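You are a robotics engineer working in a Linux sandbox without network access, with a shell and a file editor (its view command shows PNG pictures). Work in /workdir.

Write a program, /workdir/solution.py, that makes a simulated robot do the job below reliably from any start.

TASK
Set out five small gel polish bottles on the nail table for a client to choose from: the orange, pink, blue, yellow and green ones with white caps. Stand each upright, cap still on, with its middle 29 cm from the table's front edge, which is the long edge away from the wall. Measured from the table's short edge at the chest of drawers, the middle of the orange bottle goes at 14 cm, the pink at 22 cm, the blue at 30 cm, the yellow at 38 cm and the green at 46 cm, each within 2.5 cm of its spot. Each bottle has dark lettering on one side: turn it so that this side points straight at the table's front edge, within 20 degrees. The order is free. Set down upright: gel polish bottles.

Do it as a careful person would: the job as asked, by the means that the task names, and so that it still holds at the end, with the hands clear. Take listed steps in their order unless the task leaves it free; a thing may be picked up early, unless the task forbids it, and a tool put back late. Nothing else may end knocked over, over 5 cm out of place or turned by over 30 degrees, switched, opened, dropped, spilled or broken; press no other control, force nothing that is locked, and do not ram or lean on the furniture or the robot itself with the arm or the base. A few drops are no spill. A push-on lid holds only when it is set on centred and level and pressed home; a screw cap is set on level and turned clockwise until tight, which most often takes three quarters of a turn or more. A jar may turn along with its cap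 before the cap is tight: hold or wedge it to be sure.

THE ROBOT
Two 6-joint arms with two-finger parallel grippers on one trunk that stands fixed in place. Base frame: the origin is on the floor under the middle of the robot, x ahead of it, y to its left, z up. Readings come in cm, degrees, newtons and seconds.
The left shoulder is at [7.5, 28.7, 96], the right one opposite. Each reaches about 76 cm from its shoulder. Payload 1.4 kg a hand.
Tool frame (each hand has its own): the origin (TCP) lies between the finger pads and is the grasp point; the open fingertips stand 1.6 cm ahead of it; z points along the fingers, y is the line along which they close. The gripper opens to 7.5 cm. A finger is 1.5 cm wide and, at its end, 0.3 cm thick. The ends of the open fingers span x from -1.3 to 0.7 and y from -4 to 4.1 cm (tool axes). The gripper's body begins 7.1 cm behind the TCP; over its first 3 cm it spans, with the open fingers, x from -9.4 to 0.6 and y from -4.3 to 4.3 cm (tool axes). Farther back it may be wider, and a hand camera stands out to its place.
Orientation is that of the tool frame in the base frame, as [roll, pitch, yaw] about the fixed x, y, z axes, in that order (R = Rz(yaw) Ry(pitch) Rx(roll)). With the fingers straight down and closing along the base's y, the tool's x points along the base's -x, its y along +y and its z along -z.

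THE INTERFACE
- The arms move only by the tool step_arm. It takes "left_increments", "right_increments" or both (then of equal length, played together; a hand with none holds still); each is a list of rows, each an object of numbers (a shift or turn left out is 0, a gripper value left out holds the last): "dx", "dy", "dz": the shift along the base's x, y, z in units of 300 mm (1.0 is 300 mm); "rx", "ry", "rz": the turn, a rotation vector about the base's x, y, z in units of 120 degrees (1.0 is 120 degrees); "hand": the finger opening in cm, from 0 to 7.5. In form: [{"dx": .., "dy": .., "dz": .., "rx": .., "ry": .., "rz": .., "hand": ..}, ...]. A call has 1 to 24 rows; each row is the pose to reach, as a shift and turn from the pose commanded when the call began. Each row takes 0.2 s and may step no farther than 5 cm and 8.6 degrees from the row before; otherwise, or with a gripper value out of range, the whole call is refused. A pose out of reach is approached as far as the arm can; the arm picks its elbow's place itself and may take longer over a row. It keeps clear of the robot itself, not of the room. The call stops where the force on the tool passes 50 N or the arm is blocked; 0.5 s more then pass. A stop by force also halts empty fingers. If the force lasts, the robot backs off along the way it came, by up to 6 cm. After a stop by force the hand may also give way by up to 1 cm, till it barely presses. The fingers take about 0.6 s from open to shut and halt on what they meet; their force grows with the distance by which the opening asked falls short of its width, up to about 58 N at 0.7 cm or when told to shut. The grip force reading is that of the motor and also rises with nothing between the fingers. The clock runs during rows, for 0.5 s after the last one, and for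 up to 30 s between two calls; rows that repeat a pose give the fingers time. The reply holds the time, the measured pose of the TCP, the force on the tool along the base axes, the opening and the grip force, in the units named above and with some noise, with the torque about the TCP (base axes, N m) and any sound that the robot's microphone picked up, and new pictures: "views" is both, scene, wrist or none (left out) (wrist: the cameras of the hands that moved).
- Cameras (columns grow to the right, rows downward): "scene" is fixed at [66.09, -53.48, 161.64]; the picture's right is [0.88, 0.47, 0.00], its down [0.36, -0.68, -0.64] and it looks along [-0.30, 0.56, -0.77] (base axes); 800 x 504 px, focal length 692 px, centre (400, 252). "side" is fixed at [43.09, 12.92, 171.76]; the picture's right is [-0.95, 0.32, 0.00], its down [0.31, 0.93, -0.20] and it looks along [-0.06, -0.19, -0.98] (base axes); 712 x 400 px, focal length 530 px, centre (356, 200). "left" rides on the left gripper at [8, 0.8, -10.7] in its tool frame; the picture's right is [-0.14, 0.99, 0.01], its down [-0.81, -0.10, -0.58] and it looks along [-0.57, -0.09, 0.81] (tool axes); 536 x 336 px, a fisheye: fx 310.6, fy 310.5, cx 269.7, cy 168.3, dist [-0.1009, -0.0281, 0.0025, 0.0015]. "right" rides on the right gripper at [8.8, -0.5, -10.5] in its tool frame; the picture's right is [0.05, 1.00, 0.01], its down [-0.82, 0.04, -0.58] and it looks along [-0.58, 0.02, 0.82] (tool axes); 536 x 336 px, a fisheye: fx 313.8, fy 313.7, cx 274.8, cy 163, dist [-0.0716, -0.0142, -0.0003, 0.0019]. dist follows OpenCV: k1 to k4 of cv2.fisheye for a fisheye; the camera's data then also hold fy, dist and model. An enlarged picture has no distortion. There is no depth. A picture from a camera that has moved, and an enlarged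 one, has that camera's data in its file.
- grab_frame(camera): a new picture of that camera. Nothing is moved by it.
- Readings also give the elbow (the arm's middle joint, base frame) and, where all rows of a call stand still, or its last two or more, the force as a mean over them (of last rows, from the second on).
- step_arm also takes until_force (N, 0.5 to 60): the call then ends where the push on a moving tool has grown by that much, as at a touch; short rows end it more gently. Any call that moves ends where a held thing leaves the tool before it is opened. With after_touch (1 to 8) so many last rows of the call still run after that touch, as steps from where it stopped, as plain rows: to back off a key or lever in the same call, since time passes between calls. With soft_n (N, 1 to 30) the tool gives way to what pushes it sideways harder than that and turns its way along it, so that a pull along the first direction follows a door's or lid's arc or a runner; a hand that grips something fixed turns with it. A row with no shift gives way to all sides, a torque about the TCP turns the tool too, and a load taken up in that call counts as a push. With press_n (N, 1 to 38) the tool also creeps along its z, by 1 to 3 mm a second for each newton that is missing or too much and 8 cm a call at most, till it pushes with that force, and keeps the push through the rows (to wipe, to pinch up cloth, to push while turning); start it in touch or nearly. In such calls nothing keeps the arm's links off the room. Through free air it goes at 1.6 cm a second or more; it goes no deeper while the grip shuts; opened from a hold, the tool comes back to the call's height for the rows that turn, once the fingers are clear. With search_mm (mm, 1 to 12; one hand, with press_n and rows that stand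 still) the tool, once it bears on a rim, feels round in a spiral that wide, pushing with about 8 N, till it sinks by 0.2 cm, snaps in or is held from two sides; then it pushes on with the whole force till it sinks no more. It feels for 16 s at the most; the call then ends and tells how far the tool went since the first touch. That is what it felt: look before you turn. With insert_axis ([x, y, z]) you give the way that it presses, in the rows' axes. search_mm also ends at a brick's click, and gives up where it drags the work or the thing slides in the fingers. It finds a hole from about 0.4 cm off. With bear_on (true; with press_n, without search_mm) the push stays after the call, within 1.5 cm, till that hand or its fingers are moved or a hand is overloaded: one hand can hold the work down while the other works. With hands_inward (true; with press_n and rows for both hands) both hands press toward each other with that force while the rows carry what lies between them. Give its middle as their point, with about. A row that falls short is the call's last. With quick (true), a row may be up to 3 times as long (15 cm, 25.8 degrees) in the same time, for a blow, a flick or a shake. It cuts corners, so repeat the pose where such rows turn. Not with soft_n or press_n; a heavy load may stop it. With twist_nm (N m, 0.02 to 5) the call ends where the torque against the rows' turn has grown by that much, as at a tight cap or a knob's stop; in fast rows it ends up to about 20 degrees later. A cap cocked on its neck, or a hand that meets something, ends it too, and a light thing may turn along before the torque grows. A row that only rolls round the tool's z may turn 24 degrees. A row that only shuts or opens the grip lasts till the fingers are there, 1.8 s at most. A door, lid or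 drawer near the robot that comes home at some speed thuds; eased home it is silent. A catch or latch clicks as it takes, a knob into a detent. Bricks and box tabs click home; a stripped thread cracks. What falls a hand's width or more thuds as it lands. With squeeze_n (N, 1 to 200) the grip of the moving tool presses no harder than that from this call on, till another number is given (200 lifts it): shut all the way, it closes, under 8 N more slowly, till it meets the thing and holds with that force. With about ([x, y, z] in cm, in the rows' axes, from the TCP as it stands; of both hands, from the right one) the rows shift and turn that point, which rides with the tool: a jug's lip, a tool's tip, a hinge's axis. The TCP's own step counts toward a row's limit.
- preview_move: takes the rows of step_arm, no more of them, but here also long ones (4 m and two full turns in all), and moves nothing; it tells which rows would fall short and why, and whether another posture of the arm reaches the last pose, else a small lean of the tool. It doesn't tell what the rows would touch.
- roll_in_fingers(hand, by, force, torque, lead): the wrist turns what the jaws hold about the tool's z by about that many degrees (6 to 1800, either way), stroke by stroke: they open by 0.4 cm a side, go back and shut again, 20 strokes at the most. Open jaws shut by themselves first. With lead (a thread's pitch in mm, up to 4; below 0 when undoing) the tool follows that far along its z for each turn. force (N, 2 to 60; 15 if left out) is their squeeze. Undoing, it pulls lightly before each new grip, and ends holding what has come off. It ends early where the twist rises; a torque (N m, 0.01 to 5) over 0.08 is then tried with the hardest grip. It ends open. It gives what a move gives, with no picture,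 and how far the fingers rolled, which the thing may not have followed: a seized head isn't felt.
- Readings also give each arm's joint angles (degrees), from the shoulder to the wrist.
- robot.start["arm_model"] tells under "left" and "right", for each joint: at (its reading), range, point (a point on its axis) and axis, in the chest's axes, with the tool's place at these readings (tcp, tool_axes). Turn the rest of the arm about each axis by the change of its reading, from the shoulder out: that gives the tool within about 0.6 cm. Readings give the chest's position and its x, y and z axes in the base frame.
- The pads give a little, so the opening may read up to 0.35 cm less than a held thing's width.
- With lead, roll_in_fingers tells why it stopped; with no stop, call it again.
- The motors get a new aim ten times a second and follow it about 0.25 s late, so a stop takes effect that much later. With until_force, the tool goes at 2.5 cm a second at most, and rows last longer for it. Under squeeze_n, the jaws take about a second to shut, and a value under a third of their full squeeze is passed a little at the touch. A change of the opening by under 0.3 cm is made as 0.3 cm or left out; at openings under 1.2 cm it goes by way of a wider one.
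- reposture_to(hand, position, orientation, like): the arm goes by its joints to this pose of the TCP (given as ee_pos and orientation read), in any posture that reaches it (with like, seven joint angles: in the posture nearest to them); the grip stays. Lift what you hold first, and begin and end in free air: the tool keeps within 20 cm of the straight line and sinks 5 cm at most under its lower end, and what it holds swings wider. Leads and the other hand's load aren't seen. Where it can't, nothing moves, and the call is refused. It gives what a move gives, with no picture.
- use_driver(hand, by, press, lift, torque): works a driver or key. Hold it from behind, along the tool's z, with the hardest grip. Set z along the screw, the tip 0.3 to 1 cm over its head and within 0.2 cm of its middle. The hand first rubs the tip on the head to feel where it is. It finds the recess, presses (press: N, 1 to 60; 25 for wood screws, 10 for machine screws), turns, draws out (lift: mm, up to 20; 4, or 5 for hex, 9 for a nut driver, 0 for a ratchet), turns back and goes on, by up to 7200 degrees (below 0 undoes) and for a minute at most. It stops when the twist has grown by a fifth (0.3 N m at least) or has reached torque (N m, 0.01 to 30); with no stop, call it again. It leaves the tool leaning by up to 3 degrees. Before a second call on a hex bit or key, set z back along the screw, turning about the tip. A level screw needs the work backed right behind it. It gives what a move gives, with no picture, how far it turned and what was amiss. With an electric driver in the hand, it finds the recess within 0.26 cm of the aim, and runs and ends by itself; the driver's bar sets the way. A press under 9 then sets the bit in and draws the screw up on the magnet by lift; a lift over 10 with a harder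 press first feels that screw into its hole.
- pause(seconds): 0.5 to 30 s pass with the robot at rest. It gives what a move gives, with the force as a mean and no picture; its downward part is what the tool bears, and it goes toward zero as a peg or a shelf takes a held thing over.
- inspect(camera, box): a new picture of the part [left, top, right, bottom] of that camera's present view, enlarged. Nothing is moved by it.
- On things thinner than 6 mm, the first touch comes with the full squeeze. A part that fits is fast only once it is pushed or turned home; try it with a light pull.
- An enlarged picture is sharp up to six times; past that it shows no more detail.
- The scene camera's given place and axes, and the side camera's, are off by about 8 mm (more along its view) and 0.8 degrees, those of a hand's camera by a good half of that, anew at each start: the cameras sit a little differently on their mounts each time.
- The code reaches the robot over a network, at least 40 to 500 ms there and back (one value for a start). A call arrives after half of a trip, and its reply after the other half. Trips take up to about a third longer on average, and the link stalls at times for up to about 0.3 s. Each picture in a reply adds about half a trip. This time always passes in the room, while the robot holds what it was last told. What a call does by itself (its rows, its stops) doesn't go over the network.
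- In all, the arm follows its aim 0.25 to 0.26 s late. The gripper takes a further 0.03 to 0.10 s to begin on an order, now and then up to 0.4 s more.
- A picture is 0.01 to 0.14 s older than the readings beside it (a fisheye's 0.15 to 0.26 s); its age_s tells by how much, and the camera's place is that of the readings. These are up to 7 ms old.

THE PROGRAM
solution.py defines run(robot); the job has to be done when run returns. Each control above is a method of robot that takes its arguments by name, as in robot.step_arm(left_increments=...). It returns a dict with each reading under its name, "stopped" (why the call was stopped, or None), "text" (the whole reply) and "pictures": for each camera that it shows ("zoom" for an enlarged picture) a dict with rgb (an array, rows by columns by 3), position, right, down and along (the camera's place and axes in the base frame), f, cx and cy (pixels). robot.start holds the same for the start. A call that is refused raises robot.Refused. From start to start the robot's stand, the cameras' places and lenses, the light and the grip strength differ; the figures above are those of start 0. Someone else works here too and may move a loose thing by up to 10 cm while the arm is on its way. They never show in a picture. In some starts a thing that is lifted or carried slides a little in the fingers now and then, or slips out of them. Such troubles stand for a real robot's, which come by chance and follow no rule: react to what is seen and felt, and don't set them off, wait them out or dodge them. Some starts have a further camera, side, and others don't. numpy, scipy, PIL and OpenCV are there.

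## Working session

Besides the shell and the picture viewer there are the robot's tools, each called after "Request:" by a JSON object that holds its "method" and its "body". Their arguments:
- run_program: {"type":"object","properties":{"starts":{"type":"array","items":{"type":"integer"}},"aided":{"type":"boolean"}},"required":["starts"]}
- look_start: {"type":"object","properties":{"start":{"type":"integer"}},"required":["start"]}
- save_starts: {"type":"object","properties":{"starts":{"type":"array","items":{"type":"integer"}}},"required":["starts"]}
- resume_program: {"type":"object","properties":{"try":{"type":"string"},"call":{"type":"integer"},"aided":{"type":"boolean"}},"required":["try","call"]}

Start 0 reads:
t: 0.0
left_ee_pos: [26.2, 8.23, 102.31]
left_orientation: [179.6, 0.3, -179.9]
left_wrist_force: [0.3, 0.2, 0.5]
left_wrist_torque: [-0.01, 0.0, 0.0]
left_width: 7.5
left_finger_force: 0.1
left_joint angles: [41.7, 13.3, 0.0, 79.8, 86.9, 90.5, 41.8]
left_elbow: [12.01, 24.61, 121.7]
right_ee_pos: [26.1, -46.78, 98.57]
right_orientation: [-179.4, -0.1, 179.8]
right_wrist_force: [-0.1, 0.4, 0.2]
right_wrist_torque: [-0.01, 0.01, -0.05]
right_width: 7.5
right_finger_force: 0.0
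right_joint angles: [-34.1, 5.2, 0.0, 97.9, 76.6, 90.6, -33.8]
right_elbow: [9.61, -32.5, 122.29]
chest position: [-0.01, 0.01, 96.01]
chest axes: [[1.0, 0.0003, 0.0], [-0.0003, 1.0, 0.0], [0.0, 0.0, 1.0]]
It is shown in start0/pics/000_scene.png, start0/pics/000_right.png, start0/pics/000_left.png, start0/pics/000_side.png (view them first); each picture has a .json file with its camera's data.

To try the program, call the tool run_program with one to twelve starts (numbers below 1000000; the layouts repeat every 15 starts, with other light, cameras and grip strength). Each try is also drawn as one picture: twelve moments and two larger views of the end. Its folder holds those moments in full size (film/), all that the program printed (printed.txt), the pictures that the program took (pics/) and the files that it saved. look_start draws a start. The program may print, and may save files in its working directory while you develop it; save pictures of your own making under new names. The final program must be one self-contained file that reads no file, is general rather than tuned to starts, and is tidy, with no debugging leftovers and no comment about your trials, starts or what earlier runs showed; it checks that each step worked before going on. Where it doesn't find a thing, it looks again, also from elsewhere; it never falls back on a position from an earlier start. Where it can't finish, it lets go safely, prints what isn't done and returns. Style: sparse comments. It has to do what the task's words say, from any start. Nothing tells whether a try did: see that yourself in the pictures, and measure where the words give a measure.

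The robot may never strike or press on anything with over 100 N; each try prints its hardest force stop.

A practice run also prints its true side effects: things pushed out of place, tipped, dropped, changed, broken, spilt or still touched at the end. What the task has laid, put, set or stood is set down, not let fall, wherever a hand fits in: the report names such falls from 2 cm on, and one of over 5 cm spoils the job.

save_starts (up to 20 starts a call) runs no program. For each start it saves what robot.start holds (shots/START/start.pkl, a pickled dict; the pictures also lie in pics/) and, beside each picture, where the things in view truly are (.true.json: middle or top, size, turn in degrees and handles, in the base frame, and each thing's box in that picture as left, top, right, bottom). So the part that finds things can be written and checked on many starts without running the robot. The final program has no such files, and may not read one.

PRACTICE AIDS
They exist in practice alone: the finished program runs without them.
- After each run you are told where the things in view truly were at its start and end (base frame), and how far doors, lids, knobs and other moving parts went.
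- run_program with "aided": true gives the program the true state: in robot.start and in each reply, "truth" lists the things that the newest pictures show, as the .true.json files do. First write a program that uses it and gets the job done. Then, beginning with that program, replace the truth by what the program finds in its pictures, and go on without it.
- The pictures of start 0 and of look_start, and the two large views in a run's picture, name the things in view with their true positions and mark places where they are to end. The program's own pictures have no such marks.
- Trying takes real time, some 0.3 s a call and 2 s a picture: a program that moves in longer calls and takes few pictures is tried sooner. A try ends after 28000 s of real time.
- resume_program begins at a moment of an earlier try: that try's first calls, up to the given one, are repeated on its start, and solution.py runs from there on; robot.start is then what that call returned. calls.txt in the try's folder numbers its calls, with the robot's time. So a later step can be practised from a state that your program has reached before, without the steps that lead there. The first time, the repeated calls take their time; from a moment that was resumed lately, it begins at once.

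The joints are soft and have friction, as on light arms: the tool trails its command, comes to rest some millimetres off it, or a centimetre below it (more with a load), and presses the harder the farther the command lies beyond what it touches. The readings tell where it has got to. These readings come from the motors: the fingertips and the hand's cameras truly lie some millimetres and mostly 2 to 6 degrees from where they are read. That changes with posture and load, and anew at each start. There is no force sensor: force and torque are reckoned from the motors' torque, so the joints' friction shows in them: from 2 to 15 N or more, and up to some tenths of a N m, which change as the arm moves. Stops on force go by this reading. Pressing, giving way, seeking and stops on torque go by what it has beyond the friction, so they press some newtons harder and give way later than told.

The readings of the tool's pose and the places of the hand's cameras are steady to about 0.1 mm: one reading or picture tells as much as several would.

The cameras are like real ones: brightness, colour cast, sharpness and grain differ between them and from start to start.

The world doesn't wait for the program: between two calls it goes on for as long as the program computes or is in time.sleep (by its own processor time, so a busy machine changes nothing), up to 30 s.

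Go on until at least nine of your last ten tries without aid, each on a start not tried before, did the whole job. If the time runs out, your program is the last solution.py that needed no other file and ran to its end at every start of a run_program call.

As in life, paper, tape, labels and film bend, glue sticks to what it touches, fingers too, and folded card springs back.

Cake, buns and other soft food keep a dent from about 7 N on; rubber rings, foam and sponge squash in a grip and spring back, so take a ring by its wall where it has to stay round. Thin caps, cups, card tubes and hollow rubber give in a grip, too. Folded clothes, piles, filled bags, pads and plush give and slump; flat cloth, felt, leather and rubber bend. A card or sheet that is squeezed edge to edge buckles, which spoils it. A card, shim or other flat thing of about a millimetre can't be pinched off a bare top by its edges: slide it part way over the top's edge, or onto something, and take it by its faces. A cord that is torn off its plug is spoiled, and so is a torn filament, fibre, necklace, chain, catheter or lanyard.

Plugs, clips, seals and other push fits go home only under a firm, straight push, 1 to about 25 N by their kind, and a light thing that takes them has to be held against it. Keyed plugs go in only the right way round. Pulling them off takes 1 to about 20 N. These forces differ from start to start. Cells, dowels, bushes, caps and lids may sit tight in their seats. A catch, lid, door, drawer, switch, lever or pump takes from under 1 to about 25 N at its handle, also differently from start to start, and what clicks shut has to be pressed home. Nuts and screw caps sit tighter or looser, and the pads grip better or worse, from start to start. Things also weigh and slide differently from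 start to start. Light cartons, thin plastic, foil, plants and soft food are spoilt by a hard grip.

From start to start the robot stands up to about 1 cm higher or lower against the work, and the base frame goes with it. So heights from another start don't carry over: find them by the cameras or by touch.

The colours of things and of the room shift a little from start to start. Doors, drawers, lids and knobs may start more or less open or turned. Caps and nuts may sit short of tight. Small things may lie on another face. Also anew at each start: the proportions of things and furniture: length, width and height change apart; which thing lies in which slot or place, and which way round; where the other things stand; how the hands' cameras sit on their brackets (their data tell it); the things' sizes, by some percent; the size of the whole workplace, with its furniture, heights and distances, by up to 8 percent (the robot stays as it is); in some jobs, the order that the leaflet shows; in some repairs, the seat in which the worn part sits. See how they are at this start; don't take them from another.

```bash
cd /workdir; ls -laR . | head -50; for f in start0/pics/*.json; do echo $f; cat $f; echo; done; nproc; free -g; python3 -c "import cv2,scipy,numpy;print(cv2.__version__,scipy.__version__,numpy.__version__)"
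```

```text
.:
total 16
drwxr-xr-x  4 agent agent 4096 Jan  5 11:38 .
drwxr-xr-x 22 root  root  4096 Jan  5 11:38 ..
drwxr-xr-x  2 agent agent 4096 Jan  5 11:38 pics
drwxr-xr-x  3 agent agent 4096 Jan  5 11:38 start0

./pics:
total 8
drwxr-xr-x 2 agent agent 4096 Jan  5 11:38 .
drwxr-xr-x 4 agent agent 4096 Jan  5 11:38 ..

./start0:
total 12
drwxr-xr-x 3 agent agent 4096 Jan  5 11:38 .
drwxr-xr-x 4 agent agent 4096 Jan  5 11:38 ..
drwxr-xr-x 2 agent agent 4096 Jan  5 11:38 pics

./start0/pics:
total 1572
drwxr-xr-x 2 agent agent   4096 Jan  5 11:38 .
drwxr-xr-x 3 agent agent   4096 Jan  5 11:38 ..
-rw-r--r-- 1 agent agent    274 Jan  1  1970 000_left.json
-rw-r--r-- 1 agent agent 236446 Jan  1  1970 000_left.png
-rw-r--r-- 1 agent agent    275 Jan  1  1970 000_right.json
-rw-r--r-- 1 agent agent 224198 Jan  1  1970 000_right.png
-rw-r--r-- 1 agent agent    196 Jan  1  1970 000_scene.json
-rw-r--r-- 1 agent agent 688417 Jan  1  1970 000_scene.png
-rw-r--r-- 1 agent agent    195 Jan  1  1970 000_side.json
-rw-r--r-- 1 agent agent 429170 Jan  1  1970 000_side.png
start0/pics/000_left.json
{"position": [18.19, 8.96, 112.97], "right": [0.1347, 0.9909, -0.0032], "down": [0.8037, -0.1074, 0.5852], "along": [0.5795, -0.0814, -0.8109], "f": 310.6, "cx": 269.7, "cy": 168.3, "fy": 310.5, "dist": [-0.1009, -0.0281, 0.0025, 0.0015], "model": "fisheye", "age_s": 0.165}
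start0/pics/000_right.json
{"position": [17.29, -47.29, 109.06], "right": [-0.0426, 0.9989, -0.0199], "down": [0.8156, 0.0462, 0.5767], "along": [0.577, 0.0084, -0.8167], "f": 313.8, "cx": 274.8, "cy": 163.0, "fy": 313.7, "dist": [-0.0716, -0.0142, -0.0003, 0.0019], "model": "fisheye", "age_s": 0.189}
start0/pics/000_scene.json
{"position": [66.09, -53.48, 161.64], "right": [0.8829, 0.4695, 0.0], "down": [0.3621, -0.6809, -0.6366], "along": [-0.2989, 0.5621, -0.7712], "f": 692.4, "cx": 400.0, "cy": 252.0, "age_s": 0.054}
start0/pics/000_side.json
{"position": [43.09, 12.92, 171.76], "right": [-0.949, 0.3153, 0.0], "down": [0.3089, 0.9299, -0.1994], "along": [-0.0629, -0.1893, -0.9799], "f": 530.5, "cx": 356.0, "cy": 200.0, "age_s": 0.089}
2
               total        used        free      shared  buff/cache   available
Mem:               3           0           3           0           0           3
Swap:              0           0           0
4.12.0 1.16.1 2.3.5
```

View /workdir/start0/pics/000_scene.png

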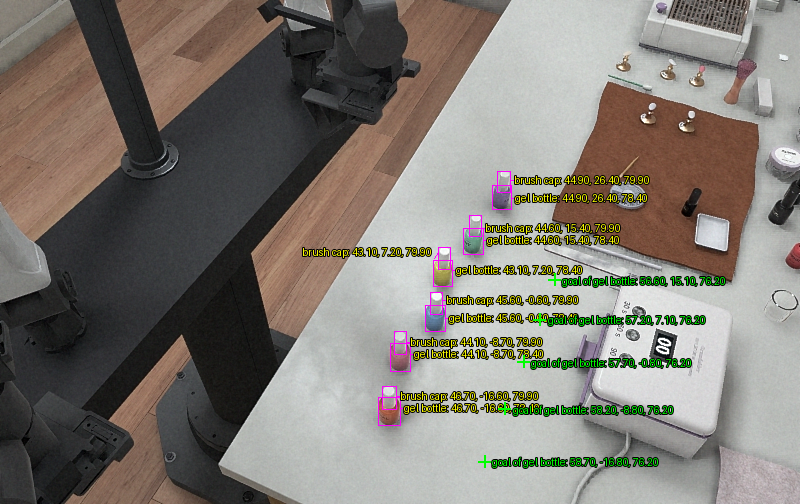

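View /workdir/start0/pics/000_right.png

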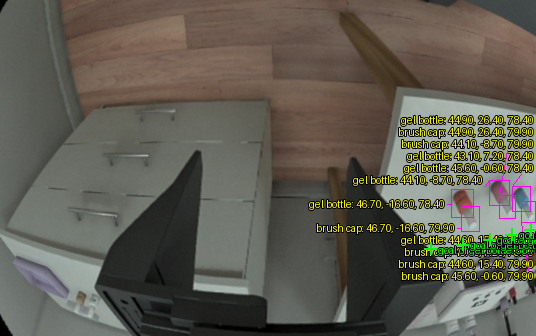

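View /workdir/start0/pics/000_left.png

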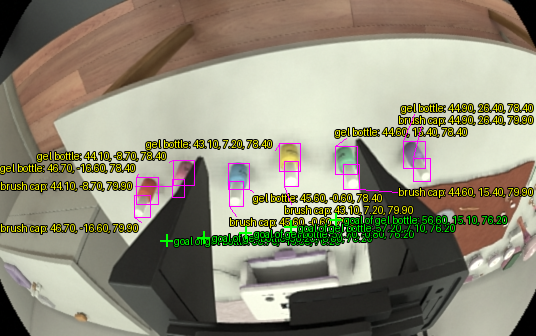

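View /workdir/start0/pics/000_side.png

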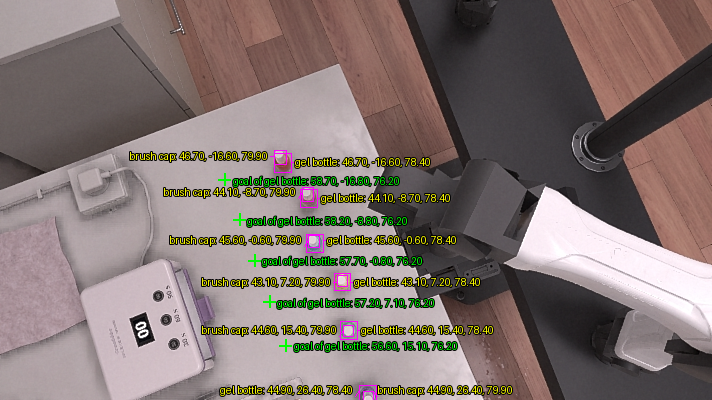

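Request:
{"method": "save_starts", "body": {"starts": [0,1,2,3,4,5,6,7,8,9,10,11,12,13,14,15,16,17,18,19]}}

```text
shots/0: start.pkl, pics/000_scene.true.json, pics/000_right.true.json, pics/000_left.true.json, pics/000_side.true.json
shots/1: start.pkl, pics/000_scene.true.json, pics/000_right.true.json, pics/000_left.true.json, pics/000_side.true.json
shots/2: start.pkl, pics/000_scene.true.json, pics/000_right.true.json, pics/000_left.true.json, pics/000_side.true.json
shots/3: start.pkl, pics/000_scene.true.json, pics/000_right.true.json, pics/000_left.true.json, pics/000_side.true.json
shots/4: start.pkl, pics/000_scene.true.json, pics/000_right.true.json, pics/000_left.true.json, pics/000_side.true.json
shots/5: start.pkl, pics/000_scene.true.json, pics/000_right.true.json, pics/000_left.true.json, pics/000_side.true.json
shots/6: start.pkl, pics/000_scene.true.json, pics/000_right.true.json, pics/000_left.true.json, pics/000_side.true.json
shots/7: start.pkl, pics/000_scene.true.json, pics/000_right.true.json, pics/000_left.true.json, pics/000_side.true.json
shots/8: start.pkl, pics/000_scene.true.json, pics/000_right.true.json, pics/000_left.true.json, pics/000_side.true.json
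shots/9: start.pkl, pics/000_scene.true.json, pics/000_right.true.json, pics/000_left.true.json, pics/000_side.true.json
shots/10: start.pkl, pics/000_scene.true.json, pics/000_right.true.json, pics/000_left.true.json, pics/000_side.true.json
shots/11: start.pkl, pics/000_scene.true.json, pics/000_right.true.json, pics/000_left.true.json, pics/000_side.true.json
shots/12: start.pkl, pics/000_scene.true.json, pics/000_right.true.json, pics/000_left.true.json, pics/000_side.true.json
shots/13: start.pkl, pics/000_scene.true.json, pics/000_right.true.json, pics/000_left.true.json, pics/000_side.true.json
shots/14: start.pkl, pics/000_scene.true.json, pics/000_right.true.json, pics/000_left.true.json, pics/000_side.true.json
shots/15: start.pkl, pics/000_scene.true.json, pics/000_right.true.json, pics/000_left.true.json, pics/000_side.true.json
shots/16: start.pkl, pics/000_scene.true.json, pics/000_right.true.json, pics/000_left.true.json, pics/000_side.true.json
shots/17: start.pkl, pics/000_scene.true.json, pics/000_right.true.json, pics/000_left.true.json, pics/000_side.true.json
shots/18: start.pkl, pics/000_scene.true.json, pics/000_right.true.json, pics/000_left.true.json, pics/000_side.true.json
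shots/19: start.pkl, pics/000_scene.true.json, pics/000_right.true.json, pics/000_left.true.json, pics/000_side.true.json
```

```bash
cd /workdir; ls shots/1 shots/1/pics; cat shots/0/pics/000_scene.true.json; python3 -c "
import pickle
d=pickle.load(open('shots/0/start.pkl','rb'))
for k,v in d.items():
    if k!='pictures': print(k,repr(v))
for k,v in d['pictures'].items(): print(k,{a:(b if a!='rgb' else b.shape) for a,b in v.items()})
"
```

```text
shots/1:
pics
start.pkl

shots/1/pics:
000_left.json
000_left.png
000_left.true.json
000_right.json
000_right.png
000_right.true.json
000_scene.json
000_scene.png
000_scene.true.json
000_side.json
000_side.png
000_side.true.json
{"time_s": 0.0, "things": [{"name": "gel bottle", "centre": [46.7, -16.6, 78.4], "size": [2.8, 2.8, 4.5], "yaw": -26.0, "tilt": 0, "foot_top_z": [76.1, 80.6], "box": [378, 397, 400, 425]}, {"name": "nail table", "top": [71.8, 45.2, 76.2], "size": [144.0, 40.0], "yaw": -86.0}, {"name": "gel bottle", "centre": [44.1, -8.7, 78.4], "size": [2.8, 2.8, 4.5], "yaw": -156.0, "tilt": 0, "foot_top_z": [76.1, 80.6], "box": [390, 343, 410, 371]}, {"name": "gel bottle", "centre": [45.6, -0.6, 78.4], "size": [2.8, 2.8, 4.5], "yaw": -141.0, "tilt": 0, "foot_top_z": [76.1, 80.6], "box": [425, 305, 445, 331]}, {"name": "gel bottle", "centre": [43.1, 7.2, 78.4], "size": [2.8, 2.8, 4.5], "yaw": -136.0, "tilt": 0, "foot_top_z": [76.1, 80.6], "box": [433, 260, 452, 286]}, {"name": "gel bottle", "centre": [44.6, 15.4, 78.4], "size": [2.8, 2.8, 4.5], "yaw": -36.0, "tilt": 0, "foot_top_z": [76.1, 80.6], "box": [463, 228, 483, 254]}, {"name": "brush cap", "centre": [43.1, 7.2, 79.9], "size": [1.7, 1.7, 6.3], "yaw": -136.0, "tilt": 0, "foot_top_z": [76.8, 83.1], "box": [438, 247, 450, 269]}, {"name": "brush cap", "centre":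 [44.6, 15.4, 79.9], "size": [1.7, 1.7, 6.3], "yaw": -36.0, "tilt": 0, "foot_top_z": [76.8, 83.1], "box": [469, 215, 481, 236]}, {"name": "brush cap", "centre": [45.6, -0.6, 79.9], "size": [1.7, 1.7, 6.3], "yaw": -141.0, "tilt": 0, "foot_top_z": [76.8, 83.1], "box": [430, 292, 442, 314]}, {"name": "brush cap", "centre": [44.1, -8.7, 79.9], "size": [1.7, 1.7, 6.3], "yaw": -156.0, "tilt": 0, "foot_top_z": [76.8, 83.1], "box": [394, 331, 406, 354]}, {"name": "brush cap", "centre": [44.9, 26.4, 79.9], "size": [1.7, 1.7, 6.3], "yaw": 94.0, "tilt": 0, "foot_top_z": [76.8, 83.1], "box": [497, 171, 510, 192]}, {"name": "gel bottle", "centre": [44.9, 26.4, 78.4], "size": [2.8, 2.8, 4.5], "yaw": 94.0, "tilt": 0, "foot_top_z": [76.1, 80.6], "box": [492, 185, 511, 209]}, {"name": "brush cap", "centre": [46.7, -16.6, 79.9], "size": [1.7, 1.7, 6.3], "yaw": -26.0, "tilt": 0, "foot_top_z": [76.8, 83.1], "box": [382, 386, 396, 409]}]}stopped None
text 't: 0.0\nleft_ee_pos: [26.2, 8.23, 102.31]\nleft_orientation: [179.6, 0.3, -179.9]\nleft_wrist_force: [0.3, 0.2, 0.5]\nleft_wrist_torque: [-0.01, 0.0, 0.0]\nleft_width: 7.5\nleft_finger_force: 0.1\nleft_joint angles: [41.7, 13.3, 0.0, 79.8, 86.9, 90.5, 41.8]\nleft_elbow: [12.01, 24.61, 121.7]\nright_ee_pos: [26.1, -46.78, 98.57]\nright_orientation: [-179.4, -0.1, 179.8]\nright_wrist_force: [-0.1, 0.4, 0.2]\nright_wrist_torque: [-0.01, 0.01, -0.05]\nright_width: 7.5\nright_finger_force: 0.0\nright_joint angles: [-34.1, 5.2, 0.0, 97.9, 76.6, 90.6, -33.8]\nright_elbow: [9.61, -32.5, 122.29]\nchest position: [-0.01, 0.01, 96.01]\nchest axes: [[1.0, 0.0003, 0.0], [-0.0003, 1.0, 0.0], [0.0, 0.0, 1.0]]'
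t 0.0
left_ee_pos [26.2, 8.23, 102.31]
left_orientation [179.6, 0.3, -179.9]
left_wrist_force [0.3, 0.2, 0.5]
left_wrist_torque [-0.01, 0.0, 0.0]
left_width 7.5
left_finger_force 0.1
left_joint angles [41.7, 13.3, 0.0, 79.8, 86.9, 90.5, 41.8]
left_elbow [12.01, 24.61, 121.7]
right_ee_pos [26.1, -46.78, 98.57]
right_orientation [-179.4, -0.1, 179.8]
right_wrist_force [-0.1, 0.4, 0.2]
right_wrist_torque [-0.01, 0.01, -0.05]
right_width 7.5
right_finger_force 0.0
right_joint angles [-34.1, 5.2, 0.0, 97.9, 76.6, 90.6, -33.8]
right_elbow [9.61, -32.5, 122.29]
chest position [-0.01, 0.01, 96.01]
chest axes [[1.0, 0.0003, 0.0], [-0.0003, 1.0, 0.0], [0.0, 0.0, 1.0]]
arm_model {'left': {'at': [41.72, 13.29, 0.0, 79.83, 86.9, 90.45, 41.81], 'range': [[-148.0, 173.0], [-88.0, 118.0], [0.0, 0.0], [2.0, 175.0], [-88.0, 88.0], [2.0, 178.0], [-118.0, 118.0]], 'point': [[6.0, 30.0, -4.09], [7.49, 28.67, 0.0], [7.49, 28.67, 0.0], [12.02, 24.63, 25.69], [30.52, 8.13, 30.35], [33.47, 5.51, 22.95], [30.54, 8.16, 19.42]], 'axis': [[0.0, 0.0, -1.0], [0.6655, 0.7464, 0.0], [0.0, 0.0, 0.0], [0.6655, 0.7464, 0.0], [0.6655, 0.7464, 0.0], [0.7464, -0.6655, -0.0003], [-0.005, -0.0061, 1.0]], 'slides': [False, False, False, False, False, False, False], 'tcp': [26.21, 8.23, 6.3], 'tool_axes': [[-1.0, -0.0015, -0.005], [-0.0016, 1.0, 0.0061], [0.005, 0.0061, -1.0]]}, 'right': {'at': [-34.09, 5.18, 0.0, 97.93, 76.64, 90.61, -33.83], 'range': [[-148.0, 173.0], [-88.0, 118.0], [0.0, 0.0], [2.0, 175.0], [-88.0, 88.0], [2.0, 178.0], [-118.0, 118.0]], 'point': [[6.0, -30.0, -4.09], [7.66, -31.12, 0.0], [7.66, -31.12, 0.0], [9.63, -32.45, 26.29], [30.52, -46.59, 26.58], [33.82, -48.82, 19.2], [30.54, -46.65, 15.65]], 'axis': [[0.0, 0.0, 1.0], [0.5604, 0.8282, 0.0], [0.0, 0.0, 0.0], [0.5604, 0.8282, 0.0], [0.5604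, 0.8282, 0.0], [-0.8282, 0.5604, -0.0044], [-0.0023, -0.0113, -0.9999]], 'slides': [False, False, False, False, False, False, False], 'tcp': [26.11, -46.78, 2.56], 'tool_axes': [[-1.0, 0.0045, 0.0023], [0.0045, 0.9999, -0.0113], [-0.0023, -0.0113, -0.9999]]}}
scene {'position': array([ 66.09, -53.48, 161.64]), 'right': array([0.8829, 0.4695, 0.    ]), 'down': array([ 0.3621, -0.6809, -0.6366]), 'along': array([-0.2989,  0.5621, -0.7712]), 'f': 692.4, 'cx': 400.0, 'cy': 252.0, 'age_s': 0.054, 'rgb': (504, 800, 3)}
right {'position': array([ 17.29, -47.29, 109.06]), 'right': array([-0.0426,  0.9989, -0.0199]), 'down': array([0.8156, 0.0462, 0.5767]), 'along': array([ 0.577 ,  0.0084, -0.8167]), 'f': 313.8, 'cx': 274.8, 'cy': 163.0, 'fy': 313.7, 'dist': array([-0.0716, -0.0142, -0.0003,  0.0019]), 'model': 'fisheye', 'age_s': 0.189, 'rgb': (336, 536, 3)}
left {'position': array([ 18.19,   8.96, 112.97]), 'right': array([ 0.1347,  0.9909, -0.0032]), 'down': array([ 0.8037, -0.1074,  0.5852]), 'along': array([ 0.5795, -0.0814, -0.8109]), 'f': 310.6, 'cx': 269.7, 'cy': 168.3, 'fy': 310.5, 'dist': array([-0.1009, -0.0281,  0.0025,  0.0015]), 'model': 'fisheye', 'age_s': 0.165, 'rgb': (336, 536, 3)}
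side {'position': array([ 43.09,  12.92, 171.76]), 'right': array([-0.949 ,  0.3153,  0.    ]), 'down': array([ 0.3089,  0.9299, -0.1994]), 'along': array([-0.0629, -0.1893, -0.9799]), 'f': 530.5, 'cx': 356.0, 'cy': 200.0, 'age_s': 0.089, 'rgb': (400, 712, 3)}
```

```bash
cd /workdir; mkdir -p dev; cat > dev/mont.py <<'E'
import pickle,cv2,numpy as np,sys
def load(s): return pickle.load(open(f'/workdir/shots/{s}/start.pkl','rb'))
def mont(ims,nc,out,sc=1):
    h=max(i.shape[0] for i in ims); w=max(i.shape[1] for i in ims)
    nr=(len(ims)+nc-1)//nc
    M=np.zeros((nr*h,nc*w,3),np.uint8)
    for k,i in enumerate(ims): M[k//nc*h:k//nc*h+i.shape[0],k%nc*w:k%nc*w+i.shape[1]]=i
    if sc!=1: M=cv2.resize(M,None,fx=sc,fy=sc,interpolation=cv2.INTER_AREA if sc<1 else cv2.INTER_CUBIC)
    cv2.imwrite(out,M[...,::-1])
if __name__=='__main__':
  for cam in ['scene','left','right','side']:
    for part,ss in enumerate([range(0,9),range(9,18)]):
        ims=[]
        for s in ss:
            p=load(s)['pictures']
            if cam not in p: print(s,'no',cam); continue
            i=p[cam]['rgb'].copy(); cv2.putText(i,str(s),(10,30),0,1,(255,255,0),2); ims.append(i)
        mont(ims,3,f'/workdir/dev/m_{cam}{part}.png',0.8 if cam in('scene','side') else 1)
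E
python3 dev/mont.py
```

```text
(no output)
```

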